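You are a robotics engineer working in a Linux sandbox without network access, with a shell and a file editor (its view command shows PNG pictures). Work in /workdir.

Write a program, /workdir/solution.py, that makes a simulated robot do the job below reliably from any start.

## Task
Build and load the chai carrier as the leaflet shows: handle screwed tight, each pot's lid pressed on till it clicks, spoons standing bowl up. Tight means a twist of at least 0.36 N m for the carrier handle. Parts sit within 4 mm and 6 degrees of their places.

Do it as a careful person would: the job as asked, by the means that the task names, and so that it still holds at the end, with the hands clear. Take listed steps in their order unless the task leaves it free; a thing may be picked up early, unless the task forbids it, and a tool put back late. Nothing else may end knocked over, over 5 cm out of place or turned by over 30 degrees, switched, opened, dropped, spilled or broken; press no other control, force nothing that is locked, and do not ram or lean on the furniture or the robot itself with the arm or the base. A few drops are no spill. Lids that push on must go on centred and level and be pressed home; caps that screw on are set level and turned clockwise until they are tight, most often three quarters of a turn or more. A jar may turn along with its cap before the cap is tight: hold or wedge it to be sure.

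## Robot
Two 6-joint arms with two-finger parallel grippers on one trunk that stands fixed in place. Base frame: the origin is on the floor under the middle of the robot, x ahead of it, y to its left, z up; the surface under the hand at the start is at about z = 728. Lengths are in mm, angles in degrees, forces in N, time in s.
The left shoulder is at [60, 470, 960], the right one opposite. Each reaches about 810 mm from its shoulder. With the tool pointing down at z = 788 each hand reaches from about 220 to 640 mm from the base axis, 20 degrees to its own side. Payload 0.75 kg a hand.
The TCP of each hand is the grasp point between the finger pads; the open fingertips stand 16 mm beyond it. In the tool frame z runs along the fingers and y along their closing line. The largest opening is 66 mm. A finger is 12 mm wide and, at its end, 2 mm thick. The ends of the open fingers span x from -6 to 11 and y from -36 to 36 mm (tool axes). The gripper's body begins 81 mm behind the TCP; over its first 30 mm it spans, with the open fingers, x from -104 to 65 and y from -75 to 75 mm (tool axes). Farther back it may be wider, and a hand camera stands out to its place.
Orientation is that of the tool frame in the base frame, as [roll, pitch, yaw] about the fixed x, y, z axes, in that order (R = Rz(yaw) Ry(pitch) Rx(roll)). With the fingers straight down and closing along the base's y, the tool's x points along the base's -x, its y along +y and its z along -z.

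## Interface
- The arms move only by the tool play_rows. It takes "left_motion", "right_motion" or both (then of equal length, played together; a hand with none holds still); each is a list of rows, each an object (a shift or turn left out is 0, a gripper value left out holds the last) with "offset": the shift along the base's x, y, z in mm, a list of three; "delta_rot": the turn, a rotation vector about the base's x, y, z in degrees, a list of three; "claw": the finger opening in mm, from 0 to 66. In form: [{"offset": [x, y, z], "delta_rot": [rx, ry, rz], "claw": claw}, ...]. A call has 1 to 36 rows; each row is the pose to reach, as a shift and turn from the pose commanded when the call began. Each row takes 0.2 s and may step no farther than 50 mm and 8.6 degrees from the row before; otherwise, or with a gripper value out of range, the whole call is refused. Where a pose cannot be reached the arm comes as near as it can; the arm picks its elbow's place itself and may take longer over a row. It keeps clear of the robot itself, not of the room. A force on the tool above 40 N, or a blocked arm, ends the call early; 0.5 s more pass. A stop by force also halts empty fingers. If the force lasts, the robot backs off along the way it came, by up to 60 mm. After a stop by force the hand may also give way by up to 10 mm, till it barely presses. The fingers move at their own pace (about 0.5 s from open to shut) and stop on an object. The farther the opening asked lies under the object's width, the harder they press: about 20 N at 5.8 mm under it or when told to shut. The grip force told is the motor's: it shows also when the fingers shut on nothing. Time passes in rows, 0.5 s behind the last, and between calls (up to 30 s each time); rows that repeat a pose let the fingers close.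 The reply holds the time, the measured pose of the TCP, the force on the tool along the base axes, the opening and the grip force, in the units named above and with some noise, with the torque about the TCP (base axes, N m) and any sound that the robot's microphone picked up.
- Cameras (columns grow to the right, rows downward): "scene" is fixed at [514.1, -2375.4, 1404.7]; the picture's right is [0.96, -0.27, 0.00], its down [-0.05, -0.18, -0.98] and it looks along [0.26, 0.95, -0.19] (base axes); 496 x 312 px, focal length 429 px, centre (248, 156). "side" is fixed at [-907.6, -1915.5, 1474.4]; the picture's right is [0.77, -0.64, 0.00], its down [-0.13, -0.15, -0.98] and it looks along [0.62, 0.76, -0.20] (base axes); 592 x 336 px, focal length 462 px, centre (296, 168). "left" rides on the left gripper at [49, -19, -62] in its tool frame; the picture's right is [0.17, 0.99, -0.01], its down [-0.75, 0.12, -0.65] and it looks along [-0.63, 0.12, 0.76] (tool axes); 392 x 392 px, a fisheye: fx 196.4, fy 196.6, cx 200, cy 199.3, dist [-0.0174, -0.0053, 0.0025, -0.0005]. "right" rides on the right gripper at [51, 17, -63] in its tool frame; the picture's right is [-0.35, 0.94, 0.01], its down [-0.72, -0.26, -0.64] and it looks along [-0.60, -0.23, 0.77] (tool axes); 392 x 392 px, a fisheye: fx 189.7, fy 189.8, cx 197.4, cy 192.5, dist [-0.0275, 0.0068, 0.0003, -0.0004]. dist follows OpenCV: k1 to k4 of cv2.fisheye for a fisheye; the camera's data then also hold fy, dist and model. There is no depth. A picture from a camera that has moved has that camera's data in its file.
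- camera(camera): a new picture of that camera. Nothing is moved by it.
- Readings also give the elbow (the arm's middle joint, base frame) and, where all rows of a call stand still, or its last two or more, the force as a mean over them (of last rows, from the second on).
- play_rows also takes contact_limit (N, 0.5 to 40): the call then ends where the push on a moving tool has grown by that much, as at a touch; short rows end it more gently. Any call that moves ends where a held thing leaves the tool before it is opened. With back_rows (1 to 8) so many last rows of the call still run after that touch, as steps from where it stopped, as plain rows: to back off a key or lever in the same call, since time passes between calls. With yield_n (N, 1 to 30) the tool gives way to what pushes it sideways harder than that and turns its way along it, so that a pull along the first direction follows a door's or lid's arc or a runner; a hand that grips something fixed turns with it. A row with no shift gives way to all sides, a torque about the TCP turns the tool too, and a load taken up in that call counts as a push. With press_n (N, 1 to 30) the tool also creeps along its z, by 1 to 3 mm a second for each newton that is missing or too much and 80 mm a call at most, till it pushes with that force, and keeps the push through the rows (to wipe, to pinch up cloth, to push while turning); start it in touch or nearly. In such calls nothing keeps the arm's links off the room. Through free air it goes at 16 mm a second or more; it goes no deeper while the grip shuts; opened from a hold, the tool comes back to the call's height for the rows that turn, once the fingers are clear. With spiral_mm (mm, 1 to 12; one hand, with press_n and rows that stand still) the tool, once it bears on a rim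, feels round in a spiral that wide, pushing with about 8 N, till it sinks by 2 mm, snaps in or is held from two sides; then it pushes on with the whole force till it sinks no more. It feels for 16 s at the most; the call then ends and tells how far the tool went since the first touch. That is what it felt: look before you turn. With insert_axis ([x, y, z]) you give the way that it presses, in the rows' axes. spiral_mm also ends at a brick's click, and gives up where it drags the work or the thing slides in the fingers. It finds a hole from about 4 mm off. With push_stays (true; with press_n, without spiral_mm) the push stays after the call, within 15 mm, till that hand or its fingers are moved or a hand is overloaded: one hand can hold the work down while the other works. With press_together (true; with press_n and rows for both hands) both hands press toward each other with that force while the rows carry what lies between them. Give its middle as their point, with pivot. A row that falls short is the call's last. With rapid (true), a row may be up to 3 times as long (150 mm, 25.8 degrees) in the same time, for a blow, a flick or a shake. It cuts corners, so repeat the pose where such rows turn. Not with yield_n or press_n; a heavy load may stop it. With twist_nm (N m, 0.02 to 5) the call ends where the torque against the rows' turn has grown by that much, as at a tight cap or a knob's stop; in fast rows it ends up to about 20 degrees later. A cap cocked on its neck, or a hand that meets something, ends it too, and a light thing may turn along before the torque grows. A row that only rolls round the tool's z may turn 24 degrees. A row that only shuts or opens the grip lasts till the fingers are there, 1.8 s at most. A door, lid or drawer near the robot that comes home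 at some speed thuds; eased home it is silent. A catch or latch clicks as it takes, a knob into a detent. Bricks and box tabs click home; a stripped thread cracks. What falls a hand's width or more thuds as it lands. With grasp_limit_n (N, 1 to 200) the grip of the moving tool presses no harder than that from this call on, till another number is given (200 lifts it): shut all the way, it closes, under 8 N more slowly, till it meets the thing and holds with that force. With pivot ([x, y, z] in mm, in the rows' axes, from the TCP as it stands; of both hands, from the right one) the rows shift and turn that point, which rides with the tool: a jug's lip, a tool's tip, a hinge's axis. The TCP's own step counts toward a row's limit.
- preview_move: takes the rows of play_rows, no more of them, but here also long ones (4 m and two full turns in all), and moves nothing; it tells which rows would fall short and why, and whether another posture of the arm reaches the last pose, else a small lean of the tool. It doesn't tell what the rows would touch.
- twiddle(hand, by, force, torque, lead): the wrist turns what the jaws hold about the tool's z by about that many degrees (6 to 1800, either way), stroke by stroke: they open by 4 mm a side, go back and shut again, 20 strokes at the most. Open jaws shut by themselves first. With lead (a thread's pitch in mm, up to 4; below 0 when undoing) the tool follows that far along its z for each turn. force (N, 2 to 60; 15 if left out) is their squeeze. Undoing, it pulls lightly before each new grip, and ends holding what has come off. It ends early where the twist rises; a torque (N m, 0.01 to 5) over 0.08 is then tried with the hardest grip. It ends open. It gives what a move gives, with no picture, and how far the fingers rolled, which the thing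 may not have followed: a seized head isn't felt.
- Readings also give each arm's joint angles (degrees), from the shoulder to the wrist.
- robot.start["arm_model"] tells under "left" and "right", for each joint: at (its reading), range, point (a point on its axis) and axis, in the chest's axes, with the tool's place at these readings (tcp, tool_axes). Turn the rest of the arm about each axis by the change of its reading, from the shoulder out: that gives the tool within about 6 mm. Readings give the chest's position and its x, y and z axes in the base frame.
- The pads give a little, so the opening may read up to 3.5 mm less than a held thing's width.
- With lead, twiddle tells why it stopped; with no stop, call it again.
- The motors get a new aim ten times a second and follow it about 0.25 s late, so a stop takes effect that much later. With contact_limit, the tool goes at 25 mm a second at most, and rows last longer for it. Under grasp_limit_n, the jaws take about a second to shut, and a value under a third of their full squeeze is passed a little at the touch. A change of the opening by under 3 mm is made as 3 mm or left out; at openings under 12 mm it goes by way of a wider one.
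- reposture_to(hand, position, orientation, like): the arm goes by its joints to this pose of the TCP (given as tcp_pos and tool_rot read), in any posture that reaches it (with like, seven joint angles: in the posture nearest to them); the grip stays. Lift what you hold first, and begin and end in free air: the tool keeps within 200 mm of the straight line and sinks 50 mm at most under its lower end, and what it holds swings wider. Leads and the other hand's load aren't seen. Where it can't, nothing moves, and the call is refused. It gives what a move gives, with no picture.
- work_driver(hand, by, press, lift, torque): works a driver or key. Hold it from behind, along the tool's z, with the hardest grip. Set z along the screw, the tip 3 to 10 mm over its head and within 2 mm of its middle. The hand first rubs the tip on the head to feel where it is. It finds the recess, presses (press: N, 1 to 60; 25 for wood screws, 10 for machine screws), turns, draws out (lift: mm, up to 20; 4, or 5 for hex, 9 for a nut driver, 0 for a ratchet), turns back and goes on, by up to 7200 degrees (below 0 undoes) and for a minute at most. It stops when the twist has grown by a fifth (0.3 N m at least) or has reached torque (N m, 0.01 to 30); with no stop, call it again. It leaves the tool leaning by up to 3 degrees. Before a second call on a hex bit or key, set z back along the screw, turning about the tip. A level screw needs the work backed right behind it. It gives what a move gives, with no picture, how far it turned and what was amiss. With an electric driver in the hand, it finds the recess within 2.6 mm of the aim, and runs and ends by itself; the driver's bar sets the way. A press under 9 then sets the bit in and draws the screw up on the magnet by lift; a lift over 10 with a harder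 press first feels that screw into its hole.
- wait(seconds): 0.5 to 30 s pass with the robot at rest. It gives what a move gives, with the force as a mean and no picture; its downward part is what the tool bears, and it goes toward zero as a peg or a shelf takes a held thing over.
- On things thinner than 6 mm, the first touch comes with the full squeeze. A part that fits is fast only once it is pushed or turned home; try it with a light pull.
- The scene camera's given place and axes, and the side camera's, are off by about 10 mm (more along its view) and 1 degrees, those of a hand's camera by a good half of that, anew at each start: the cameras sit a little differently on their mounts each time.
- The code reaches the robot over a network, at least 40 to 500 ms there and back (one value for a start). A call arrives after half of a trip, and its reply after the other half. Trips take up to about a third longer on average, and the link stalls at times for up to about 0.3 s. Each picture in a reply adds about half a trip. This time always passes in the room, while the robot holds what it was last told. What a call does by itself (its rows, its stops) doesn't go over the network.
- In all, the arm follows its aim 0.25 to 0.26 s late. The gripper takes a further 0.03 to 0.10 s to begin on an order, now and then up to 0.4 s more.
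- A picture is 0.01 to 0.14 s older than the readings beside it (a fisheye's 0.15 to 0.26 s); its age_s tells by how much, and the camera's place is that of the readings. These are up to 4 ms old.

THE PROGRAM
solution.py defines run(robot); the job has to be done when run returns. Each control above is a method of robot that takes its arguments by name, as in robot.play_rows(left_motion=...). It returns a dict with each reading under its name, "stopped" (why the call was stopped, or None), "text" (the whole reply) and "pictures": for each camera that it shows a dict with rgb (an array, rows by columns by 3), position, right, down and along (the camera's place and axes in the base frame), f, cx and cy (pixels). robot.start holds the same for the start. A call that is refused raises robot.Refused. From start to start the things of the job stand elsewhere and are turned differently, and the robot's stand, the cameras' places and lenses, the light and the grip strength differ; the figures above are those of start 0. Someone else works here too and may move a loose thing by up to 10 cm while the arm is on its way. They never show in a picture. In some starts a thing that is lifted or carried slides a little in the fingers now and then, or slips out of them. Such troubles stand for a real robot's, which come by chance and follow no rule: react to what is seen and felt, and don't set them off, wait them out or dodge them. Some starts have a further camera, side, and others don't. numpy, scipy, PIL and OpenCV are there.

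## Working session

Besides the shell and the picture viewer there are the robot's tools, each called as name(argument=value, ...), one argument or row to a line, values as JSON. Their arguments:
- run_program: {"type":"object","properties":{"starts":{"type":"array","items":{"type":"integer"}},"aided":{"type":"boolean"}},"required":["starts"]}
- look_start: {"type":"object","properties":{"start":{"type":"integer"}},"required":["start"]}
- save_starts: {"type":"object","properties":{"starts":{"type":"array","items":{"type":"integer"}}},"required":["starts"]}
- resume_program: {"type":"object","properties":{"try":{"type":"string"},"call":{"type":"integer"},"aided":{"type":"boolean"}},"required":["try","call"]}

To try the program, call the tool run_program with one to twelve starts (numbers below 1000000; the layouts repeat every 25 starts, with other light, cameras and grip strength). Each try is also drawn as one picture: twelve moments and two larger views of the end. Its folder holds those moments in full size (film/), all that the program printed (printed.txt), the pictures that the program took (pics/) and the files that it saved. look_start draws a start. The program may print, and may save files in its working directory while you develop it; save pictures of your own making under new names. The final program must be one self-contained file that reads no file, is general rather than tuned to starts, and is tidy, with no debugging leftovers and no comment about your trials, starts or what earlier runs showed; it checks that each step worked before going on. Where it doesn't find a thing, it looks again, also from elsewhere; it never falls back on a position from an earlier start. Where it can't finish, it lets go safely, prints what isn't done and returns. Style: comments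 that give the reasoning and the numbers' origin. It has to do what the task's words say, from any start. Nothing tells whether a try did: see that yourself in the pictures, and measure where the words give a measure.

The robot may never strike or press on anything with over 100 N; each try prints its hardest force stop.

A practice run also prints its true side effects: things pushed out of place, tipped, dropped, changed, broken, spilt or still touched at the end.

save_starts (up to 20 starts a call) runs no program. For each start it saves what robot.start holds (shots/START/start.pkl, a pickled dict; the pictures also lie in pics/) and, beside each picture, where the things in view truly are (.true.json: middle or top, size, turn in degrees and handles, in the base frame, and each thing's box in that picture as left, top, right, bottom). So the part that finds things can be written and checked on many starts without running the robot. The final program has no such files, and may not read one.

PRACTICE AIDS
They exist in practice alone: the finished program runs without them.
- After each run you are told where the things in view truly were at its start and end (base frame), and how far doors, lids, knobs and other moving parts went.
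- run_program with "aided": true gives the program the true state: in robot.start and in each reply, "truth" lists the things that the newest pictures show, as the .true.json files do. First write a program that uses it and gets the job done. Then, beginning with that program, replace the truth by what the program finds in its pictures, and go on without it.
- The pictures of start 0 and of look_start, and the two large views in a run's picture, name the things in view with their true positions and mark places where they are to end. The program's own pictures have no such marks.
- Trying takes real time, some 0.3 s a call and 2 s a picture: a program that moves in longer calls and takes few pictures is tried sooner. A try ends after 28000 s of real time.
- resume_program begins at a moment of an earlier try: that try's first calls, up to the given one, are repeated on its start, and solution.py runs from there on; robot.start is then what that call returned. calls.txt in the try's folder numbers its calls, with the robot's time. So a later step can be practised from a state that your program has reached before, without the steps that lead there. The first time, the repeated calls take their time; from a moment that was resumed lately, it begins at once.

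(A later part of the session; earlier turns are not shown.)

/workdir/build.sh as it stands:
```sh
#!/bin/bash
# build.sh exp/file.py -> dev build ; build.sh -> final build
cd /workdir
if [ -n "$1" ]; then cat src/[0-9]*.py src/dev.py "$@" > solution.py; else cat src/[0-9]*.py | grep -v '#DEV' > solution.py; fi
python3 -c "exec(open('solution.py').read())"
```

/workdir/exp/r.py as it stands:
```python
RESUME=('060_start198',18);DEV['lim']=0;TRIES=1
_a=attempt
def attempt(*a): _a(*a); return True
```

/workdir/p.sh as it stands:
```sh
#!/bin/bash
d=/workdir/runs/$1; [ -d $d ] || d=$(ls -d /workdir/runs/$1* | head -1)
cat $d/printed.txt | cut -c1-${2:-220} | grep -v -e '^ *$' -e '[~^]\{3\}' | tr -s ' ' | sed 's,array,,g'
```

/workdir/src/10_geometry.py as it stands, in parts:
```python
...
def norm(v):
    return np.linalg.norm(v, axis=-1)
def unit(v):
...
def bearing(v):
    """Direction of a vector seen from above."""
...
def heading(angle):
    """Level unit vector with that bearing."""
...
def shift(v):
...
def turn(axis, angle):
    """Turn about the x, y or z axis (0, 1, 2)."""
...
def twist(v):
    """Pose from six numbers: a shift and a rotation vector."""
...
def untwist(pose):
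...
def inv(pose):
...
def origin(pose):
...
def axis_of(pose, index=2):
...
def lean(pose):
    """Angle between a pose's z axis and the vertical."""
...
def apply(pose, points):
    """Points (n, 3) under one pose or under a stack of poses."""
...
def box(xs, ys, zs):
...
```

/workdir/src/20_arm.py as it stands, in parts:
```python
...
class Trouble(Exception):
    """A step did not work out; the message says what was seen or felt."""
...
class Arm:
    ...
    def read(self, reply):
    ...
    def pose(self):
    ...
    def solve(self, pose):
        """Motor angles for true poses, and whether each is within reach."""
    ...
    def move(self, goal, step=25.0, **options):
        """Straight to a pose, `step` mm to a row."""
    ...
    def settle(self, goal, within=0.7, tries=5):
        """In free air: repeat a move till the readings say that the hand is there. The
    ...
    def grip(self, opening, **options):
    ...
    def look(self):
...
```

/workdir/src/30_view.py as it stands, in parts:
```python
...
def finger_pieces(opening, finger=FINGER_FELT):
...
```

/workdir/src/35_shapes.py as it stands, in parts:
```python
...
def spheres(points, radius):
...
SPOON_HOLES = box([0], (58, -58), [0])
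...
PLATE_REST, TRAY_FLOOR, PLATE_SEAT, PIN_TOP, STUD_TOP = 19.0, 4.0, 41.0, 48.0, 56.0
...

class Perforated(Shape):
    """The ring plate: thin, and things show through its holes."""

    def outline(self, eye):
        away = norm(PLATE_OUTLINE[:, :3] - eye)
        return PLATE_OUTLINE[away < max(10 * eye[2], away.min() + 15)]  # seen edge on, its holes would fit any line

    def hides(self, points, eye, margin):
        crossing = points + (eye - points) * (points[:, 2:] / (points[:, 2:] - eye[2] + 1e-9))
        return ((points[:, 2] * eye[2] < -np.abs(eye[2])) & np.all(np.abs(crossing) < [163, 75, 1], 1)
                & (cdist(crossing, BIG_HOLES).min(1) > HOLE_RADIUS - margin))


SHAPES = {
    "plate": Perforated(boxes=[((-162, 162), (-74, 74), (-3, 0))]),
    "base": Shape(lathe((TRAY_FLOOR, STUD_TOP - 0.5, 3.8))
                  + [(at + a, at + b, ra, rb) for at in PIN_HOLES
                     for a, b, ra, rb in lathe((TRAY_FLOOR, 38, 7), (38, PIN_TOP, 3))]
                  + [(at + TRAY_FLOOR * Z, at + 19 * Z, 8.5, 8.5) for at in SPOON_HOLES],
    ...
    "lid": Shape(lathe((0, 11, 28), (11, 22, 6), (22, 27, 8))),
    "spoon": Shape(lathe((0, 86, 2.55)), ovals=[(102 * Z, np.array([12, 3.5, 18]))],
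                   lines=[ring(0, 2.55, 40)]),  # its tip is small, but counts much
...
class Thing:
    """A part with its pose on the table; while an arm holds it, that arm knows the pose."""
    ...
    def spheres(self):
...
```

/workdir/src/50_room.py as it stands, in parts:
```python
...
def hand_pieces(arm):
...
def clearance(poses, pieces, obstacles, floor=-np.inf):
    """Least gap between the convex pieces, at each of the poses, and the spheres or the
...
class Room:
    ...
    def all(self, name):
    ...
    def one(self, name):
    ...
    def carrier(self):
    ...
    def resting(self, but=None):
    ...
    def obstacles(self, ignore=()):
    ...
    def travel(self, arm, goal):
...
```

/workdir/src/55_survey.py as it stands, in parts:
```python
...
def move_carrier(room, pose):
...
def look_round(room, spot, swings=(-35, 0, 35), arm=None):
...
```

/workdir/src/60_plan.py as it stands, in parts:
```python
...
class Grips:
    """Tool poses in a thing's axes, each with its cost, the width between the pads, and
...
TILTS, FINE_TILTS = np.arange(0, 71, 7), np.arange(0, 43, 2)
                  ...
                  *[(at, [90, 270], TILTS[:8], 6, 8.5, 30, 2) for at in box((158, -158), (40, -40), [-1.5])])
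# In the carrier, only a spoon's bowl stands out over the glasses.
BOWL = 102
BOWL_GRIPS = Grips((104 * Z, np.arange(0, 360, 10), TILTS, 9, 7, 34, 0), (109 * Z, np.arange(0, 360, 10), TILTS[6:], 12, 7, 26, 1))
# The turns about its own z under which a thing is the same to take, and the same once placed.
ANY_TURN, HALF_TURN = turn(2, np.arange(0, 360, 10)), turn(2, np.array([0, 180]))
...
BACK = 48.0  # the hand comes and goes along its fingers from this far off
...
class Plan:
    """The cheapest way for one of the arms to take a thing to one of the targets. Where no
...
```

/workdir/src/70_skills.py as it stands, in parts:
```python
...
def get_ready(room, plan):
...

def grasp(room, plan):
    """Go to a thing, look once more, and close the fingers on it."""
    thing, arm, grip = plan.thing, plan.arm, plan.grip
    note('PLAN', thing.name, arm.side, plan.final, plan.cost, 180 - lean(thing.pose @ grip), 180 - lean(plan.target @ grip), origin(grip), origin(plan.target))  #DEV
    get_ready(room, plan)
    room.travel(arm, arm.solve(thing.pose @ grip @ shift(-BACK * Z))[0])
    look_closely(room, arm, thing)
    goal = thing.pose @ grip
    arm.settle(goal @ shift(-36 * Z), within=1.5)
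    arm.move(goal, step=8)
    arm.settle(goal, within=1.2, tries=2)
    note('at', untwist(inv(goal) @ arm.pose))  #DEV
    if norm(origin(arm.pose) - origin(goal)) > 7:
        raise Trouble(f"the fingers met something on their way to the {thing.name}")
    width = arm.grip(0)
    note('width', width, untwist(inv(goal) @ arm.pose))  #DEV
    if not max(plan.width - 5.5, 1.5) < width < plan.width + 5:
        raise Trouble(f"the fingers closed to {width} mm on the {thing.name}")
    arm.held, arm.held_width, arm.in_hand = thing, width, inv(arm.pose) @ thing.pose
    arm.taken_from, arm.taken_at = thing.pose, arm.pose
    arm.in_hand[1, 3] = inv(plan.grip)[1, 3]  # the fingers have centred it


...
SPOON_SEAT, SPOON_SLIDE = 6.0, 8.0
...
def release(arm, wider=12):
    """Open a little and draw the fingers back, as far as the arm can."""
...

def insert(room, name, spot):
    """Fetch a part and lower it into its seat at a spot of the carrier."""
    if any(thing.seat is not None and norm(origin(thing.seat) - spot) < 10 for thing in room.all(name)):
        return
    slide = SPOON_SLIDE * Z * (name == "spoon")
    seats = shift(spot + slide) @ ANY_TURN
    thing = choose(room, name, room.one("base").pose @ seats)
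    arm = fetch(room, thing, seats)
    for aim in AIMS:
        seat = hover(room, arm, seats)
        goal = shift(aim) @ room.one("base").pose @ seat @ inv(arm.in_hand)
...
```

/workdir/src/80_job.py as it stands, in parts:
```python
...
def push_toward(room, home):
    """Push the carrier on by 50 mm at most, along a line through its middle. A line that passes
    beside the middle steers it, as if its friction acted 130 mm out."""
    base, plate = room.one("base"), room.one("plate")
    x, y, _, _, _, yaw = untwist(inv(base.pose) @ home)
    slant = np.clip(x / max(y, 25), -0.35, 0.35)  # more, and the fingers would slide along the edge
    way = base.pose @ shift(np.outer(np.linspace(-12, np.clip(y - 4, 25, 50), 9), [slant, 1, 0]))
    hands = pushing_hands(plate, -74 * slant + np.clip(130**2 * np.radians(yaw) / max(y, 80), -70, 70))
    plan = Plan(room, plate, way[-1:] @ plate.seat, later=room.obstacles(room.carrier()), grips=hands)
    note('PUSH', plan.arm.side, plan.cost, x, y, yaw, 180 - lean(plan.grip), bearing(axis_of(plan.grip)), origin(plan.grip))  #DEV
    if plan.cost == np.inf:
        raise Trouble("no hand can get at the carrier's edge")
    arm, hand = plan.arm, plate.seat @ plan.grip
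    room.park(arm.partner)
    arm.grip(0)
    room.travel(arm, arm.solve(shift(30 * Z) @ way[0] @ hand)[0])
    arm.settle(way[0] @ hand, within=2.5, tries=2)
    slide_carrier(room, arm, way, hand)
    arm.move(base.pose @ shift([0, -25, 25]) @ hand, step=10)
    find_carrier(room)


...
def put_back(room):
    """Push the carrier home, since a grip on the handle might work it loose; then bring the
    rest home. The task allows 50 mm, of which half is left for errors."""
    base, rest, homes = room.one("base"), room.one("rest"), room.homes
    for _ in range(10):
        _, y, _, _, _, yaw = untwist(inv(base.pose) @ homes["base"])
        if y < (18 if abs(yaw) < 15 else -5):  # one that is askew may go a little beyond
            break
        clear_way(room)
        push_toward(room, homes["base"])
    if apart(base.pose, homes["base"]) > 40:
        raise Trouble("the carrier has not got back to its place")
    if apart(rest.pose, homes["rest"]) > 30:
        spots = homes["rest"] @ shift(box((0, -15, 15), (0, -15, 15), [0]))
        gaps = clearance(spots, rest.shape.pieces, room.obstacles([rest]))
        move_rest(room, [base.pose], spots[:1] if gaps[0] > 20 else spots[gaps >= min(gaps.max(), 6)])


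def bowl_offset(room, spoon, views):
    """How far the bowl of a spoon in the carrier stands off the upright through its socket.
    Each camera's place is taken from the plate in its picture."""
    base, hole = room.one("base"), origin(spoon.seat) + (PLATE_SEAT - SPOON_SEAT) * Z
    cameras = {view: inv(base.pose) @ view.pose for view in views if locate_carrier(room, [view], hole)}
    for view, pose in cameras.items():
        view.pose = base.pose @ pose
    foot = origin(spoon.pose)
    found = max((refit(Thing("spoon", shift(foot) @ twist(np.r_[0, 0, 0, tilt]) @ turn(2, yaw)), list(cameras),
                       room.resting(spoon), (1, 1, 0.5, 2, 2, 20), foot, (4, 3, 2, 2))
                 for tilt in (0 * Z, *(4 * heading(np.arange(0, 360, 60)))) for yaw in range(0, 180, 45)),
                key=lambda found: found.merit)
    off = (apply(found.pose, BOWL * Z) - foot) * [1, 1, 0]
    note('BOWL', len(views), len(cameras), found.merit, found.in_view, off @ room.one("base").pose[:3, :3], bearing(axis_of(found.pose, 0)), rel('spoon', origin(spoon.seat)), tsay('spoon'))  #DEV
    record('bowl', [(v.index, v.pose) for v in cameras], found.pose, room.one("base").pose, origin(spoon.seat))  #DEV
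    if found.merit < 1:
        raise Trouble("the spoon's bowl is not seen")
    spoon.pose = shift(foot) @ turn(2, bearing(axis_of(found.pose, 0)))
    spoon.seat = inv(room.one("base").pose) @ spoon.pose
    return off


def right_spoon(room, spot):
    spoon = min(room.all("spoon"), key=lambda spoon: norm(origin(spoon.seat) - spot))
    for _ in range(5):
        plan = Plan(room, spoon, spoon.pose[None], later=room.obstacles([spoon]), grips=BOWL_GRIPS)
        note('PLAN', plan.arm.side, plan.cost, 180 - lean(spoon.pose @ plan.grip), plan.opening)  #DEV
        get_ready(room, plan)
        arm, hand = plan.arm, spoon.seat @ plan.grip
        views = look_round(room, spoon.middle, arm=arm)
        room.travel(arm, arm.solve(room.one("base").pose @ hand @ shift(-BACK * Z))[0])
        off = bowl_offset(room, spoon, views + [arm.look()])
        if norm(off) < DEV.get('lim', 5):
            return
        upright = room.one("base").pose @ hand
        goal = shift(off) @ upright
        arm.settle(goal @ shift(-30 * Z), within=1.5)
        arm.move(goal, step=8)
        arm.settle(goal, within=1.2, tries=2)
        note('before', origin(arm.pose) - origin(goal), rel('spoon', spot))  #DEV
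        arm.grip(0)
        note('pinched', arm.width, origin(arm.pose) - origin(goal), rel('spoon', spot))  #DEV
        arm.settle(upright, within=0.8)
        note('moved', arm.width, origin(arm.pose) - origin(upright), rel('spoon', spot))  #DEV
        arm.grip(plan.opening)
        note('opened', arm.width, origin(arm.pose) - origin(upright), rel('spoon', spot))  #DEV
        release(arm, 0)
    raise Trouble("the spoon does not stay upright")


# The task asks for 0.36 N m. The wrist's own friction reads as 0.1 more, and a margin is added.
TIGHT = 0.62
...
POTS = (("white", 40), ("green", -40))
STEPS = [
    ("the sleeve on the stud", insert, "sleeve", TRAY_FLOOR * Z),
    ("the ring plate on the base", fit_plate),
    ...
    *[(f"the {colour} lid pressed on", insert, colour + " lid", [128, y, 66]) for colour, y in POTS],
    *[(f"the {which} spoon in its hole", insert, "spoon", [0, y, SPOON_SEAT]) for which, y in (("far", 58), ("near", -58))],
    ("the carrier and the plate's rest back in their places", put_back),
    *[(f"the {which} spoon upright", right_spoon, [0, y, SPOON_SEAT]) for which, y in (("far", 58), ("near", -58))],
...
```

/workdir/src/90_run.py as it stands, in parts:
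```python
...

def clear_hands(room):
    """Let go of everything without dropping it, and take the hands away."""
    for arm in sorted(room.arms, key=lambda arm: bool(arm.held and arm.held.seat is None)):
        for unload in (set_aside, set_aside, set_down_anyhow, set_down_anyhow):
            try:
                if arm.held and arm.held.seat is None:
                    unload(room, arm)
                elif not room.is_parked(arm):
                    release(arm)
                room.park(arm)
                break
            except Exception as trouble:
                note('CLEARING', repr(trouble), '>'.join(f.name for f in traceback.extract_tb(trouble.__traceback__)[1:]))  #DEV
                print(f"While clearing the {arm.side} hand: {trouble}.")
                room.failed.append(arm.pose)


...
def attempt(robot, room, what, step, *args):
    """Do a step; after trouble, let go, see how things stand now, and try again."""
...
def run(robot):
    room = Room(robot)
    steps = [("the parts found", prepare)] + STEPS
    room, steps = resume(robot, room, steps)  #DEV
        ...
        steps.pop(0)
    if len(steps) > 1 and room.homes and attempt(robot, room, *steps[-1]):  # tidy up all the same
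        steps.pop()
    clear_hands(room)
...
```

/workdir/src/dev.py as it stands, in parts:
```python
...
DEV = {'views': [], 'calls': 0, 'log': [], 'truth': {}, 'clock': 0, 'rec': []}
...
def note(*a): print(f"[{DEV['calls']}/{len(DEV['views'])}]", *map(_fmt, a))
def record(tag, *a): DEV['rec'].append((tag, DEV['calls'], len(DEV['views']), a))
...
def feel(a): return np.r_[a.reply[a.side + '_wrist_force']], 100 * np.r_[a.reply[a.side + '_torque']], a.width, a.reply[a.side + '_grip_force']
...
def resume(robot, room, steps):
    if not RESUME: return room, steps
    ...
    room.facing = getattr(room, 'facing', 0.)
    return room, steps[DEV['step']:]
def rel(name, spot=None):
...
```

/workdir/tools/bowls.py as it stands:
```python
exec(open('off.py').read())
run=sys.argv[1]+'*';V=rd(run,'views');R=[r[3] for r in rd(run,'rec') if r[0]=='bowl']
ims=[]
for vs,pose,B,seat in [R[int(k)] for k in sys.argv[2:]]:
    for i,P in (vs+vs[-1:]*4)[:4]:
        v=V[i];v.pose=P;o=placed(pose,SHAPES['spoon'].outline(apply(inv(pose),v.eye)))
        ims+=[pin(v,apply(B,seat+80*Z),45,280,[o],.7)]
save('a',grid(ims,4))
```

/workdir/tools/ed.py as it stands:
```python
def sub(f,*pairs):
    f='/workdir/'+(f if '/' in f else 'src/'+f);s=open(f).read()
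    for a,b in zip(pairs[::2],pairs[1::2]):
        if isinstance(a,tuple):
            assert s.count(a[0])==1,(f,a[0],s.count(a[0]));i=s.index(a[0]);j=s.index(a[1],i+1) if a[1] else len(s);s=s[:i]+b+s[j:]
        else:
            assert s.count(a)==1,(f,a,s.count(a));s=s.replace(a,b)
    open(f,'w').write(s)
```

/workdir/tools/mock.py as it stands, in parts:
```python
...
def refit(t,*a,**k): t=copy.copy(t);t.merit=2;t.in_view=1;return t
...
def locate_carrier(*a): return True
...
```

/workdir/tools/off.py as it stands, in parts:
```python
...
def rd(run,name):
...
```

```bash
cd /workdir && ./p.sh 062 200 | grep -v carrier | sed 's/ \[(\[[0-9].*//' ; cd tools; python3 bowls.py 062 0 2 5
```

```text
[999/0] PLAN right 4.81 56.0 34.0
[1012/4] BOWL 4 4 1.44 0.54 [ 3.3 -3.4 0. ] -19.28 [(([ 1.9, 56. ]), 4.0, 3)]
[1014/4] before [-0.1 -0.8 -1.4] [(([ 1.9, 56. ]), 4.0, 3)]
[1015/4] pinched 22.1 [-0. -0.3 -0.9] [(([ 1.9, 56. ]), 4.0, 2)]
[1017/4] moved 21.8 [ 0.4 -0.1 -0.2] [(([-1. , 57.1]), 6.0, 1)]
[1018/4] opened 33.8 [-0.4 1.4 0.1] [(([ 2., 57.]), 4.0, 2)]
[1020/4] PLAN right 4.68 56.0 26.0
[1030/8] BOWL 4 4 1.42 0.53 [ 3.5 -0.5 0. ] 151.64 [(([ 2., 57.]), 4.0, 2)]
[1032/8] before [-0.9 0. -1.9] [(([ 1., 57.]), 5.0, 0)]
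[1033/8] pinched 0.0 [-0.4 0.7 -0.5] [(([-2.9, 60.2]), 4.0, 4)]
[1036/8] moved 0.0 [-0.3 -0.4 -0.7] [(([-2.9, 60.2]), 4.0, 5)]
[1037/8] opened 25.9 [-0.4 -0.4 -0.7] [(([-2.9, 60.2]), 4.0, 5)]
[1039/8] PLAN right 4.8 56.0 26.0
[1049/12] BOWL 4 4 1.4 0.49 [-5.6 5.4 0. ] -27.25 [(([-2.9, 60.2]), 4.0, 5)]
[1051/12] before [-0.7 -0.1 -0.8] [(([-2.9, 60.2]), 4.0, 5)]
[1052/12] pinched 4.3 [-1.9 1.5 -0.7] [(([-1.9, 59.2]), 4.0, 3)]
[1057/12] moved 4.3 [-0.8 1.5 -0.8] [(([ 1., 57.]), 4.0, 1)]
[1058/12] opened 26.4 [ 4.2 -6.4 -0.6] [(([-3. , 57.2]), 4.0, 3)]
[1060/12] PLAN right 4.93 56.0 26.0
[1070/16] BOWL 4 4 1.43 0.5 [-5.2 0. 0. ] 69.06 [(([-3. , 57.2]), 4.0, 3)]
[1072/16] before [-1.1 0. -0.7] [(([-3. , 57.2]), 4.0, 3)]
[1073/16] pinched 4.3 [-0.7 0.2 -0.5] [(([-3. , 58.2]), 4.0, 3)]
[1078/16] moved 4.3 [-0.1 0.1 0.1] [(([ 0. , 58.1]), 5.0, 1)]
[1079/16] opened 26.4 [ 4.7 -6. 5.8] [(([-3.9, 59.3]), 4.0, 5)]
[1081/16] PLAN right 4.79 56.0 26.0
[1091/20] BOWL 4 4 1.44 0.49 [-5.9 3.9 0. ] 67.12 [(([-3.9, 59.3]), 4.0, 5)]
[1094/20] before [ 0.2 -0.2 -0.8] [(([-3.9, 59.3]), 4.0, 5)]
[1095/20] pinched 4.3 [-0.5 1.8 -0.6] [(([-3.9, 59.3]), 4.0, 5)]
[1100/20] moved 4.6 [1.8 0.6 0. ] [(([-0.9, 59.1]), 5.0, 2)]
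[1101/20] opened 25.4 [ 5.9 -5.6 0.3] [(([-3. , 58.2]), 4.0, 4)]
Trouble with the far spoon upright: the spoon does not stay upright.
[1103/20] TROUBLE Trouble at right_spoon
[1107/20] PLAN right 0.68 21.0 34.0
[1116/24] BOWL 4 4 1.38 0.56 [3.4 4.9 0. ] 5.06 [(([ 2.1, -55.2]), 4.0, 3)]
[1121/24] before [-0.7 0.2 -2.4] [(([ 2.1, -55.2]), 4.0, 3)]
[1122/24] pinched 4.3 [-0.2 0.9 -1.9] [(([ 1.1, -56.1]), 4.0, 2)]
[1125/24] moved 4.3 [-0. -0.5 -0.4] [(([ -0.1, -59.1]), 6.0, 1)]
[1126/24] opened 34.3 [-1.1 1.2 -0.7] [(([ -0. , -58.1]), 5.0, 0)]
[1128/24] PLAN right 0.66 21.0 34.0
[1137/28] BOWL 4 4 1.51 0.56 [ 0.7 -0.5 0. ] 16.47 [(([ -0. , -58.1]), 5.0, 0)]
[1141/28] before [ 1.8 -0.3 2.5] [(([ -0. , -58.1]), 5.0, 0)]
[1142/28] pinched 4.3 [ 0.2 -1. 1.9] [(([ -0.1, -59.1]), 5.0, 0)]
[1143/28] moved 4.3 [-0.5 -0.6 1.8] [(([ -1.1, -59. ]), 4.0, 1)]
[1144/28] opened 34.3 [-2.4 1.4 -0.5] [(([ 1.9, -59.2]), 4.0, 3)]
[1146/28] PLAN right 0.67 21.0 34.0
[1155/32] BOWL 4 4 1.43 0.56 [ 3.9 -2.2 0. ] 1.3 [(([ 1.9, -59.2]), 4.0, 3)]
[1158/32] before [-0.8 -0.4 -1.1] [(([ 1.9, -59.2]), 4.0, 3)]
[1159/32] pinched 4.3 [-0.9 -0.3 -1.1] [(([ 1.9, -59.2]), 4.0, 2)]
[1163/32] moved 4.3 [ 0.6 -0.4 -0.6] [(([ -1., -57.]), 5.0, 1)]
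[1164/32] opened 34.3 [ 0.5 -0.5 -0.7] [(([ 2.1, -55.2]), 4.0, 4)]
[1166/32] PLAN right 0.68 21.0 34.0
[1175/36] BOWL 4 4 1.37 0.56 [4.1 4.5 0. ] 3.96 [(([ 2.1, -55.2]), 4.0, 4)]
[1180/36] before [-0.9 -1.4 -0.7] [(([ 2.1, -55.2]), 4.0, 4)]
[1181/36] pinched 4.3 [-1.4 -1. -0.8] [(([ 2.1, -56.2]), 4.0, 3)]
[1185/36] moved 4.3 [ 0.4 -0.7 0.3] [(([ -1., -58.]), 5.0, 1)]
[1186/36] opened 34.3 [-1.8 1.9 -0.2] [(([ 2. , -58.2]), 4.0, 3)]
[1188/36] PLAN right 0.68 21.0 34.0
[1197/40] BOWL 4 4 1.55 0.55 [ 5.2 -0.6 0. ] 17.59 [(([ 2. , -58.2]), 4.0, 3)]
[1199/40] before [ 0.5 0. -0.2] [(([ 2. , -58.2]), 4.0, 3)]
[1200/40] pinched 4.3 [ 0.9 0.9 -0.5] [(([ 2. , -58.2]), 5.0, 1)]
[1202/40] moved 4.3 [ 0.3 -0.3 -0.5] [(([ -1., -58.]), 5.0, 1)]
[1203/40] opened 34.3 [-0.4 0.5 -1. ] [(([ 2.9, -59.2]), 4.0, 3)]
Trouble with the near spoon upright: the spoon does not stay upright.
[1205/40] TROUBLE Trouble at right_spoon
real 281 MB 154 cpu 20
```

View /workdir/view/a.png

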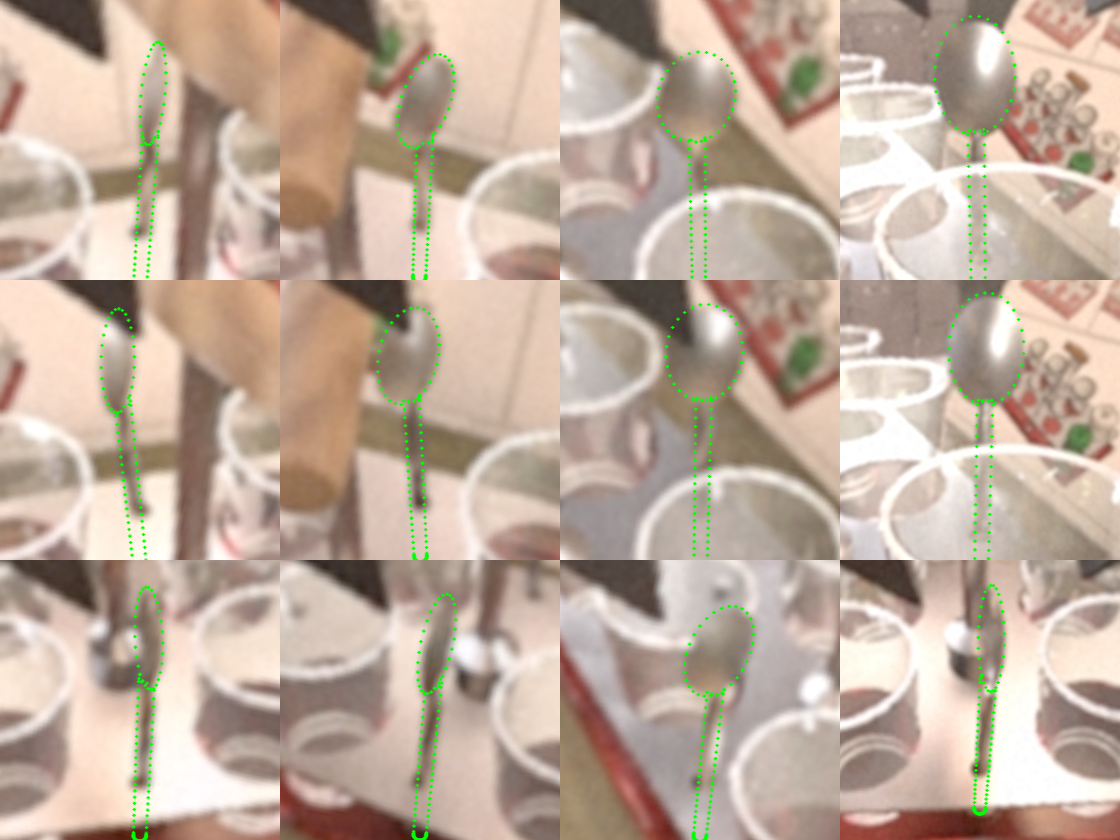

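```bash
cd /workdir/tools && cat > e.py <<'E'
from ed import *
sub('80_job.py','''        arm.grip(0)
        note('pinched', arm.width,''','''        arm.grip(0, grasp_limit_n=3)
        note('pinched', arm.width, feel(arm)[3],''',
"arm.settle(upright, within=0.8)","arm.settle(upright, within=0.8, tries=3)",
'''        arm.grip(plan.opening)
        note('opened''','''        arm.grip(plan.opening, grasp_limit_n=200)
        note('opened''')
sub('60_plan.py',"TILTS[6:], 12, 7, 26, 1))","TILTS[6:], 12, 7, 26, 5))")
E
python3 e.py && cd .. && ./build.sh exp/r.py
```

```text
(no output)
```

resume_program(
  try="060_start198",
  call=999,
  aided=true,
)

```text
start 198: the program ran to its end; ended at 2008 s after 190 calls; force stops 0; side effects: none; picture: runs/063_start198/film.png
truly, at the start (base frame, mm): carrier base middle [614.0, -110.0, 762.0], turned -87.0 degrees; spacer sleeve middle [498.0, -388.0, 751.0], turned -103.0 degrees; ring plate middle [433.0, -106.0, 751.0], turned 89.0 degrees; cutting glass middle [427.0, 105.0, 776.0], turned 78.0 degrees; cutting glass middle [371.0, 162.0, 776.0], turned -96.0 degrees; cutting glass middle [640.0, 108.0, 776.0], turned -9.0 degrees; cutting glass middle [511.0, 232.0, 776.0], turned 89.0 degrees; cutting glass middle [662.0, -324.0, 776.0], turned 0.0 degrees; cutting glass middle [478.0, -513.0, 776.0], turned -65.0 degrees; white sugar pot middle [656.0, 184.0, 769.0], turned 63.0 degrees; green fennel pot middle [523.0, 93.0, 769.0], turned 87.0 degrees; stirring spoon middle [404.0, -386.0, 800.0], turned -7.0 degrees; stirring spoon middle [407.0, -432.0, 800.0], turned 166.0 degrees; carrier handle middle [338.0, -348.0, 741.0], turned 144.0 degrees; white pot lid middle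 [765.0, -414.0, 747.0], turned 117.0 degrees; green pot lid middle [580.0, -447.0, 747.0], turned -40.0 degrees
truly, at the end (base frame, mm): carrier base middle [614.0, -110.0, 762.0], turned -87.0 degrees; spacer sleeve middle [614.0, -109.0, 755.0], turned -20.0 degrees; ring plate middle [614.0, -109.0, 774.0], turned 93.0 degrees; cutting glass middle [570.0, -62.0, 781.0], turned 32.0 degrees; cutting glass middle [645.0, 22.0, 781.0], turned -13.0 degrees; cutting glass middle [650.0, -58.0, 781.0], turned -6.0 degrees; cutting glass middle [566.0, 19.0, 781.0], turned 70.0 degrees; cutting glass middle [574.0, -161.0, 781.0], turned -18.0 degrees; cutting glass middle [654.0, -158.0, 781.0], turned -164.0 degrees; white sugar pot middle [659.0, -234.0, 774.0], turned -4.0 degrees; green fennel pot middle [579.0, -239.0, 774.0], turned 144.0 degrees; stirring spoon middle [554.0, -112.0, 799.0], turned -172.0 degrees; carrier handle middle [614.0, -110.0, 846.0], turned -158.0 degrees; white pot lid middle [659.0, -234.0, 813.0], turned -121.0 degrees; green pot lid middle [579.0, -239.0, 813.0], turned 8.0 degrees; spoon block middle [402.0, -378.0, 752.0], turned -84.0 degrees
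```

```bash
cd /workdir && ./p.sh 063 200 | grep -v carrier | sed 's/ \[(\[[0-9].*//; s/^\[[0-9/]*\] //'
```

```text
PLAN right 4.81 56.0 34.0
BOWL 4 4 1.31 0.54 [ 3.4 -3.5 0. ] 158.26 [(([ 1.9, 56. ]), 4.0, 3)]
before [-0.8 0.5 -1.4] [(([ 1.9, 56. ]), 4.0, 3)]
pinched 5.0 3.5 [-0.6 0.9 -1.4] [(([-3. , 57.2]), 4.0, 3)]
moved 5.0 [ 0.2 -1.1 -1.1] [(([-3.9, 59.3]), 4.0, 5)]
opened 34.1 [-1.6 0.8 -1.2] [(([-3.9, 59.3]), 4.0, 5)]
PLAN right 5.41 56.0 34.0
BOWL 4 4 1.29 0.54 [-5.9 4.2 0. ] 62.64 [(([-3.9, 59.3]), 4.0, 5)]
before [ 2.1 -2.9 0.1] [(([-3.9, 59.3]), 4.0, 5)]
pinched 5.5 4.4 [ 0. -3. 0.6] [(([-3.9, 60.3]), 4.0, 5)]
moved 5.3 [-0.2 0.7 0.5] [(([-2. , 58.2]), 4.0, 3)]
opened 34.3 [ 0.7 -0.5 1.1] [(([-3.9, 59.3]), 4.0, 5)]
PLAN right 4.92 56.0 34.0
BOWL 4 4 1.38 0.53 [-5.8 4.3 0. ] 60.95 [(([-3.9, 59.3]), 4.0, 5)]
before [-0.4 0. -1.5] [(([-3.9, 59.3]), 4.0, 5)]
pinched 5.3 4.7 [-0.1 1.3 -1.4] [(([-3.9, 59.3]), 4.0, 5)]
moved 5.3 [ 0.3 -0.4 -0.6] [(([ 0. , 58.1]), 6.0, 1)]
opened 34.3 [ 0.3 -0.5 -0.7] [(([ 0.9, 55. ]), 4.0, 2)]
PLAN right 4.82 56.0 34.0
BOWL 4 4 1.26 0.54 [ 3.3 -4.3 0. ] 68.87 [(([ 0.9, 55. ]), 4.0, 2)]
before [-0.2 -0.2 -0.6] [(([ 0.9, 55. ]), 4.0, 2)]
pinched 5.3 4.4 [1. 0.2 0. ] [(([ 0.9, 56. ]), 4.0, 2)]
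moved 5.3 [-1.1 0.8 -0.1] [(([-1. , 57.1]), 4.0, 1)]
opened 34.3 [-1.2 0.6 -0.1] [(([-0. , 57.1]), 5.0, 0)]
PLAN right 5.26 56.0 34.0
BOWL 4 4 1.35 0.53 [ 1.7 -0.4 0. ] 62.49 [(([-0. , 57.1]), 5.0, 0)]
before [-0.2 -0.2 -0.2] [(([-0. , 57.1]), 5.0, 0)]
pinched 5.3 4.9 [-0.3 0.8 0.8] [(([-0. , 57.1]), 5.0, 0)]
moved 5.3 [-0.3 -0.2 0.7] [(([ 0. , 58.1]), 5.0, 0)]
opened 34.3 [-0.6 0.3 0.5] [(([-0. , 57.1]), 5.0, 0)]
Trouble with the far spoon upright: the spoon does not stay upright.
TROUBLE Trouble at right_spoon
PLAN right 0.69 21.0 34.0
BOWL 4 4 1.42 0.56 [3.6 4.9 0. ] 2.93 [(([ 2.1, -55.2]), 4.0, 3)]
before [ 0.4 -0. -0.1] [(([ 2.1, -55.2]), 4.0, 3)]
pinched 5.0 4.6 [1.8 1.2 1. ] [(([ 0.1, -55.1]), 4.0, 3)]
moved 5.3 [-0.2 -0.5 1.1] [(([ -1.1, -59. ]), 4.0, 1)]
opened 34.3 [-1.1 -0. -0.6] [(([ 2. , -58.2]), 4.0, 3)]
PLAN right 0.69 21.0 34.0
BOWL 4 4 1.46 0.56 [ 4.1 -0.4 0. ] 8.84 [(([ 2. , -58.2]), 4.0, 3)]
before [ 0.4 -0.3 -1.2] [(([ 2. , -58.2]), 4.0, 3)]
pinched 5.3 5.3 [ 2.1 0. -0.6] [(([ 1. , -58.1]), 4.0, 1)]
moved 5.3 [ 0.1 -0.7 -0.6] [(([ -1.1, -59. ]), 4.0, 1)]
opened 34.3 [-0.7 0.6 -1.1] [(([ 2.1, -55.2]), 4.0, 4)]
PLAN right 0.68 21.0 34.0
BOWL 4 4 1.42 0.56 [3.9 4.4 0. ] 6.61 [(([ 2.1, -55.2]), 4.0, 4)]
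before [-0.3 0.6 -1.5] [(([ 2.1, -55.2]), 4.0, 4)]
pinched 5.3 4.8 [-0.9 -0.2 -1. ] [(([ 1.1, -55.1]), 4.0, 3)]
moved 5.0 [ 0.6 0.4 -0.3] [(([ -2., -57.]), 5.0, 2)]
opened 34.1 [-0. 1. 0.3] [(([ -0.9, -55. ]), 4.0, 4)]
PLAN right 0.67 21.0 34.0
BOWL 4 4 1.46 0.56 [-1.5 5.3 0. ] 8.72 [(([ -0.9, -55. ]), 4.0, 4)]
before [ 0.2 0.2 -1.1] [(([ -0.9, -55. ]), 4.0, 4)]
pinched 5.3 4.4 [ 3.6 0.7 -0.4] [(([ -1.9, -55. ]), 4.0, 4)]
moved 5.3 [ 0.1 -0. 0.8] [(([ -1.1, -60. ]), 6.0, 2)]
opened 34.3 [-0. -0. 1.2] [(([ -1.1, -60. ]), 4.0, 2)]
PLAN right 0.67 21.0 34.0
BOWL 4 4 1.41 0.56 [ 0.1 -2.3 0. ] -5.24 [(([ -1.1, -60. ]), 4.0, 2)]
before [ 0.4 -0.7 -1.8] [(([ -1.1, -60. ]), 4.0, 2)]
pinched 5.0 4.3 [ 2.1 -0. -1.1] [(([ -1.1, -60. ]), 4.0, 2)]
moved 5.0 [-0.3 -0.3 -1.1] [(([ -1.1, -60. ]), 4.0, 2)]
opened 34.1 [-0.3 -0.3 -1.1] [(([ -1.1, -60. ]), 4.0, 2)]
Trouble with the near spoon upright: the spoon does not stay upright.
TROUBLE Trouble at right_spoon
real 268 MB 154 cpu 21
```

```bash
cd /workdir/tools && cat > x.py <<'E'
exec(open('off.py').read())
for run in ('061*','062*','063*'):
    last=None
    for c,n,kw,r in rd(run,'log'):
        if 'truth' not in r: continue
        s=[(t['centre'][:2],t['yaw']) for t in r['truth'] if t['name']=='carrier base']
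        if s!=last: print(run,c,n,len(kw.get('right_motion',[])),kw.get('right_motion',[{}])[-1].get('claw'),s,r['right_wrist_force'])
        last=s
V=rd('063*','views');_,room=rd('060*','ck_18')
for t in room.things: t.shape=SHAPES[t.kind]
arm=room.arms[1]
for c,n,kw,r in rd('063*','log')[:60]:
    arm.read(r)
    if norm(origin(arm.pose)[:2]-[670,-109])<30:
        print(c,arm.width,r['right_wrist_force'],[(t.name,k,round(g,1)) for t in room.things for k,P in enumerate(hand_pieces(arm)+finger_pieces(arm.width)) for g in clearance(arm.pose[None],[P],t.spheres()) if g<6 and t.kind!='spoon'])
E
python3 x.py | sed 's/np.float64//g'; grep -n "before\|pinched\|opened" ../runs/063*/printed.txt | cut -c1-30 | head -6
```

```text
061* 1000 play_rows 0 None [([614.0, -110.0], -87.0)] [10.9, 2.7, 3.2]
061* 1009 play_rows 2 0.0 [([613.0, -110.0], -87.0)] [-17.0, -6.5, 4.4]
061* 1042 play_rows 2 0.0 [([614.0, -107.0], -88.0)] [1.0, 0.6, 2.7]
062* 1000 play_rows 0 None [([614.0, -110.0], -87.0)] [11.6, 2.4, 1.3]
063* 1000 play_rows 0 None [([614.0, -110.0], -87.0)] [11.6, 2.4, 1.3]
7:[1015/4] before [-0.8  0.5 -
8:[1016/4] pinched 5.0 3.5 [-0
10:[1020/4] opened 34.1 [-1.6 
17:[1037/8] before [ 2.1 -2.9 
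18:[1038/8] pinched 5.5 4.4 [ 
20:[1041/8] opened 34.3 [ 0.7 Traceback (most recent call last):
  File "/workdir/tools/x.py", line 13, in <module>
    arm.read(r)
    ~~~~~~~~^^^
  File "/workdir/src/20_arm.py", line 77, in read
    self.reading = shift(reply[self.side + "_tcp_pos"])
                         ~~~~~^^^^^^^^^^^^^^^^^^^^^^^^
KeyError: 'right_tcp_pos'
```

```bash
cd /workdir/tools && sed -i "s/^    arm.read(r)/    if 'right_tcp_pos' not in r: continue\n    arm.read(r)/; 2,8d" x.py && python3 x.py | sed 's/np.float64//g'
```

```text
1014 34.1 [-22.9, -8.6, 4.3] []
1015 34.1 [-23.6, -8.3, 3.6] []
1016 5.0 [0.4, -1.4, 1.9] []
1017 5.0 [-25.6, -9.8, 4.0] []
1018 5.0 [-25.8, -10.2, 4.2] []
1019 5.0 [-22.8, -10.3, 3.5] []
1020 34.1 [-26.2, -8.4, 3.9] []
1021 34.1 [-24.7, -9.0, 4.1] []
1033 34.1 [-22.7, -8.5, 3.1] []
1034 34.1 [-21.8, -7.8, 2.1] []
1035 34.1 [-25.0, -11.5, 5.1] [('handle', 0, (2.3)), ('handle', 4, (2.6))]
1036 34.1 [21.5, 5.3, -6.0] [('handle', 0, (2.1)), ('handle', 4, (2.6))]
1037 34.1 [20.5, 4.7, -8.3] [('glass', 3, (5.8)), ('handle', 0, (1.8)), ('handle', 4, (2.9))]
1038 5.5 [-4.3, -3.6, 0.1] [('handle', 0, (2.8))]
1039 5.3 [26.4, 10.3, -1.4] [('glass', 3, (5.6)), ('handle', 0, (3.9))]
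1040 5.3 [26.2, 10.7, -1.1] [('glass', 3, (5.7)), ('handle', 0, (3.6))]
1041 34.3 [21.6, 8.0, -6.2] [('handle', 0, (4.6)), ('handle', 4, (4.3))]
1042 34.3 [20.6, 8.4, -7.0] [('handle', 0, (4.6)), ('handle', 4, (4.3))]
1054 34.3 [-24.4, -8.0, 2.6] []
1055 34.3 [-27.1, -9.5, 3.5] [('glass', 3, (6.0)), ('handle', 0, (4.5)), ('handle', 4, (4.4))]
1056 5.3 [6.2, 2.5, 1.7] [('glass', 3, (5.8)), ('handle', 0, (3.8))]
1057 5.5 [10.9, 4.8, -6.0] [('glass', 3, (5.9))]
1058 5.5 [29.5, 10.3, -7.4] []
1059 5.3 [28.9, 9.4, -7.0] []
```

```bash
cd /workdir/tools && cat > e.py <<'E'
from ed import *
sub('80_job.py',('def bowl_offset(','# The task asks for 0.36 N m.'),
'''def bowl_offset(room, spoon, hole):
    """How far the bowl of a spoon in the carrier stands off the upright through its hole. It is
    seen from three sides, and each camera's place is taken from the plate in its picture."""
    base, views = room.one("base"), look_round(room, spoon.middle)
    cameras = {view: inv(base.pose) @ view.pose for view in views if locate_carrier(room, [view], hole)}
    for view, pose in cameras.items():
        view.pose = base.pose @ pose
    foot = apply(base.pose, origin(spoon.seat))
    found = max((refit(Thing("spoon", shift(foot) @ twist(np.r_[0, 0, 0, tilt]) @ turn(2, yaw)), list(cameras),
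                       room.resting(spoon), (1, 1, 0.5, 2, 2, 20), foot, (4, 3, 2, 2))
                 for tilt in (0 * Z, *(4 * heading(np.arange(0, 360, 60)))) for yaw in range(0, 180, 45)),
                key=lambda found: found.merit)
    note('BOWL', len(views), len(cameras), found.merit, ((apply(found.pose, BOWL_MIDDLE) - foot) @ base.pose[:3, :3])[:2], rel('spoon', hole))  #DEV
    record('bowl', [(v.index, v.pose) for v in cameras], found.pose, base.pose, origin(spoon.seat))  #DEV
    if found.merit < 1:
        raise Trouble("the spoon's bowl is not seen")
    spoon.seat = inv(base.pose) @ shift(foot) @ turn(2, bearing(axis_of(found.pose, 0)))
    return (apply(found.pose, BOWL_MIDDLE) - foot) * [1, 1, 0]


def right_spoon(room, spot):
    """A spoon leans by up to 6 degrees where its tip has gone to the other side of the socket.
    With the bowl over 5.5 mm aside, its middle may be beyond the task's 4 mm. It is then led
    over to the tip's side, in a pinch so light that it swivels and does not drag the carrier."""
    base, hole = room.one("base"), np.r_[spot[:2], PLATE_SEAT]
    for spoon in seated_at(room, "spoon", spot) * 5:
        off = bowl_offset(room, spoon, hole)
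        if norm(off) < 5.5 * DEV.get('lim', 1):  #DEV
            return  #DEV
        if norm(off) < 5.5 and not DEV:
            return
        stroke, spoon.pose, room.reserve = -off - 2.5 * unit(off), shift(off) @ base.pose @ spoon.seat, 1
        plan = Plan(room, spoon, shift([stroke]) @ spoon.pose, later=room.obstacles([spoon]), grips=BOWL_GRIPS)
        note('PLAN', plan.arm.side, plan.cost, 180 - lean(spoon.pose @ plan.grip), plan.opening, origin(plan.grip)[2])  #DEV
        if plan.cost == np.inf:
            return print(f"A spoon leans in its hole, its bowl {norm(off):.0f} mm aside; no hand can get at it.")
        get_ready(room, plan)
        arm, hand = plan.arm, inv(base.pose) @ spoon.pose @ plan.grip
        room.travel(arm, arm.solve(base.pose @ hand @ shift(-BACK * Z))[0])
        if not locate_carrier(room, [arm.look()], hole):
            raise Trouble("the carrier is not where it was")
        reach_for(arm, spoon, base.pose @ hand)
        try:
            arm.grip(0, grasp_limit_n=3)
            note('pinched', arm.width, rel('spoon', spot))  #DEV
            arm.settle(shift(stroke) @ base.pose @ hand, within=1, tries=3)
            note('moved', origin(arm.pose) - origin(base.pose @ hand) - stroke, rel('spoon', spot))  #DEV
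        finally:
            arm.grip(plan.opening, grasp_limit_n=200)
        release(arm, 0)


''',
('''    ("the carrier and the plate's rest back in their places", put_back),''',''),
''']
# These are done even where the work had to be broken off.
LAST_STEPS = [
    ("the carrier and the plate's rest back in their places", put_back),
    *[(f"the {which} spoon set upright", right_spoon, spot) for which, spot in SPOONS],
]


''',
'''    *[(f"the {which} spoon in its hole", insert, "spoon", [0, y, SPOON_SEAT]) for which, y in (("far", 58), ("near", -58))],''',
'''    *[(f"the {which} spoon in its hole", insert, "spoon", spot) for which, spot in SPOONS],''',
'''STEPS = [
    ("the sleeve''','''SPOONS = list(zip(("far", "near"), SPOON_HOLES + SPOON_SEAT * Z))
STEPS = [
    ("the sleeve''',
"np.clip(y - 4, 25, 50)","np.clip(y - 12, 25, 50)",
"if y < (18 if abs(yaw) < 15 else -5):","if y < (23 if abs(yaw) < 15 else -5):")
sub('70_skills.py','''def grasp(room, plan):''','''def reach_for(arm, thing, goal):
    """The last stretch of the open fingers' way to a grip."""
    arm.settle(goal @ shift(-36 * Z), within=1.5)
    arm.move(goal, step=8)
    arm.settle(goal, within=1.2, tries=2)
    note('at', untwist(inv(goal) @ arm.pose))  #DEV
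    if norm(origin(arm.pose) - origin(goal)) > 7:
        raise Trouble(f"the fingers met something on their way to the {thing.name}")


def grasp(room, plan):''',
('''    goal = thing.pose @ grip
''','''    width = arm.grip(0)'''),'''    reach_for(arm, thing, thing.pose @ grip)
''',
"note('width', width, untwist(inv(goal) @ arm.pose))","note('width', width, untwist(inv(thing.pose @ grip) @ arm.pose))",
'''def insert(room, name, spot):''','''def seated_at(room, name, spot):
    return [thing for thing in room.all(name) if thing.seat is not None and norm(origin(thing.seat) - spot) < 10]


def insert(room, name, spot):''',
"    if any(thing.seat is not None and norm(origin(thing.seat) - spot) < 10 for thing in room.all(name)):","    if seated_at(room, name, spot):")
sub('60_plan.py',("# In the carrier, only a spoon's bowl","# The turns about its own z"),
'''# In the carrier, only a spoon's bowl stands out over the glasses. Edge on, it is narrower.
BOWL_GRIPS = Grips(*[(z * Z, azimuths, TILTS, short, 7, opening, cost) for z, short, cost in ((104, 9, 0), (109, 12, 2))
                     for azimuths, opening in ((np.r_[0:360:10], 34), (np.r_[-30:31:10, 150:211:10], 24))])
''')
sub('35_shapes.py','ovals=[(102 * Z,','ovals=[(BOWL_MIDDLE,','''

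class Perforated''','''BOWL_MIDDLE = 102 * Z  # of a spoon, from its tip


class Perforated''')
sub('90_run.py',("    if len(steps) > 1 and room.homes","    clear_hands(room)\n    print("),
'''    steps += [step for step in LAST_STEPS if room.homes and not attempt(robot, room, *step)]
''')
sub('dev.py',"    return room, steps[DEV['step']:]","    LAST_STEPS[:] = LAST_STEPS[max(0, DEV['step'] - len(steps)):]\n    return room, steps[DEV['step']:]")
E
python3 e.py; grep -n -B2 -A3 "^BOWL_MIDDLE" ../src/35_shapes.py; cat > x.py <<'E'
exec(open('off.py').read())
seen=set();runs=[];rng=np.random.default_rng(0)
for d in sorted(glob.glob('/workdir/runs/0[45]*/ck_18.pkl'),reverse=True):
    run=d.split('/')[-2];s=int(run.split('start')[1])
    _,room=rd(run,'ck_18');key=(s%25,*np.round(origin(room.homes['base'])[:2]/45))
    if key in seen: continue
    seen.add(key);runs.append((key,run,room))
for key,run,room in sorted(runs,key=lambda r:r[0])[int(sys.argv[1])::2]:
    for t in room.things: t.shape=SHAPES[t.kind]
    out=[];H=room.homes['base'];room.reserve=1
    sp=sorted(room.all('spoon'),key=lambda t:-origin(t.seat)[1])[0]
    for short in (12,30):
      o=''
      for off in box((-6,6),(-4.5,4.5),[0]):
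        move_carrier(room,H@shift(-short*Y));off=H[:3,:3]@off;sp.pose=shift(off)@sp.pose
        p=Plan(room,sp,shift([-1.33*off])@sp.pose,grips=BOWL_GRIPS,later=room.obstacles([sp]))
        o+=f" {p.cost:.0f}"
      out.append(o)
    if 'inf' in out[0]: print(key[0],run[-3:],origin(H)[:2].round(),apply(inv(H),origin(room.homes['rest']))[:2].round(),*out,sep=' | ',flush=True)
E
./par.sh x.py
```

```text
102-LEANING = turn(0, -20)  # a leaflet
103-BAR_HEIGHT = 131.2  # the axis of the handle's wooden bar above its socket's mouth
104:BOWL_MIDDLE = 102 * Z  # of a spoon, from its tip
105-
106-
107-class Perforated(Shape):
3 | 203 | [550.  62.] | [  53. -178.] |  8 inf 7 7 |  6 6 6 7
11 | 211 | [557.  22.] | [  -8. -175.] |  9 inf 9 9 |  6 7 5 5
21 | 171 | [602.  50.] | [   9. -195.] |  inf inf inf inf |  inf inf inf inf
22 | 822 | [600.  33.] | [  17. -180.] |  inf inf inf inf |  inf inf inf inf
```

```bash
cd /workdir/tools && cat > e.py <<'E'
from ed import *
sub('80_job.py',('def right_spoon(','# The task asks for 0.36 N m.'),
'''def lead_bowl(room, spoon, off):
    """Lead a spoon's bowl a little past the upright, to where its tip is, in a pinch so light
    that it swivels and does not drag the carrier. Tells whether a hand could get at it."""
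    base, stroke = room.one("base"), -off - 2.5 * unit(off)
    spoon.pose, room.reserve = shift(off) @ base.pose @ spoon.seat, 1
    plan = Plan(room, spoon, shift([stroke]) @ spoon.pose, later=room.obstacles([spoon]), grips=BOWL_GRIPS)
    note('PLAN', plan.arm.side, plan.cost, 180 - lean(spoon.pose @ plan.grip), plan.opening, origin(plan.grip)[2])  #DEV
    if plan.cost == np.inf:
        return False
    get_ready(room, plan)
    arm, hand = plan.arm, inv(base.pose) @ spoon.pose @ plan.grip
    room.travel(arm, arm.solve(base.pose @ hand @ shift(-BACK * Z))[0])
    if not locate_carrier(room, [arm.look()], apply(spoon.seat, 35 * Z)):
        raise Trouble("the carrier is not where it was")
    reach_for(arm, spoon, base.pose @ hand)
    arm.grip(0, grasp_limit_n=3)
    note('pinched', arm.width, rel('spoon', origin(spoon.seat)))  #DEV
    arm.settle(shift(stroke) @ base.pose @ hand, within=1, tries=3)
    note('moved', origin(arm.pose) - origin(base.pose @ hand) - stroke, rel('spoon', origin(spoon.seat)))  #DEV
    release(arm, plan.opening - arm.width)
    return True


def right_spoons(room):
    """A spoon leans by up to 6 degrees where its tip has gone to the other side of the socket.
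    With its bowl over 5.5 mm aside, its middle may be beyond the task's 4 mm."""
    for spoon in [spoon for _, spot in SPOONS for spoon in seated_at(room, "spoon", spot)]:
        off, tries = bowl_offset(room, spoon), 0
        while norm(off) > 5.5 and tries < 6 and lead_bowl(room, spoon, off):
            off, tries = bowl_offset(room, spoon), tries + 1
        if norm(off) > 5.5:
            print(f"A spoon leans in its hole, with its bowl {norm(off):.0f} mm aside.")


''','def bowl_offset(room, spoon, hole):','def bowl_offset(room, spoon):',
"locate_carrier(room, [view], hole)}","locate_carrier(room, [view], apply(spoon.seat, 35 * Z))}",
"rel('spoon', hole))","rel('spoon', origin(spoon.seat)))",
'''    *[(f"the {which} spoon set upright", right_spoon, spot) for which, spot in SPOONS],''','''    ("the spoons' lean checked", right_spoons),''')
E
python3 e.py; cd ..; ./build.sh exp/full.py; cat t.sh
```

```text
#!/bin/bash
for d in $(ls -dv /workdir/runs/$1*); do echo "== $(basename $d)"; /workdir/p.sh $(basename $d) 130 | grep -e rouble -e TROUBLE -e MOVED -e "Not done" -e built -e "^real" -e Error -e While -e '^ File' -e 'tight route' -e 'robot says' | grep -v "'snap'" | head -${2:-14}; done
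```

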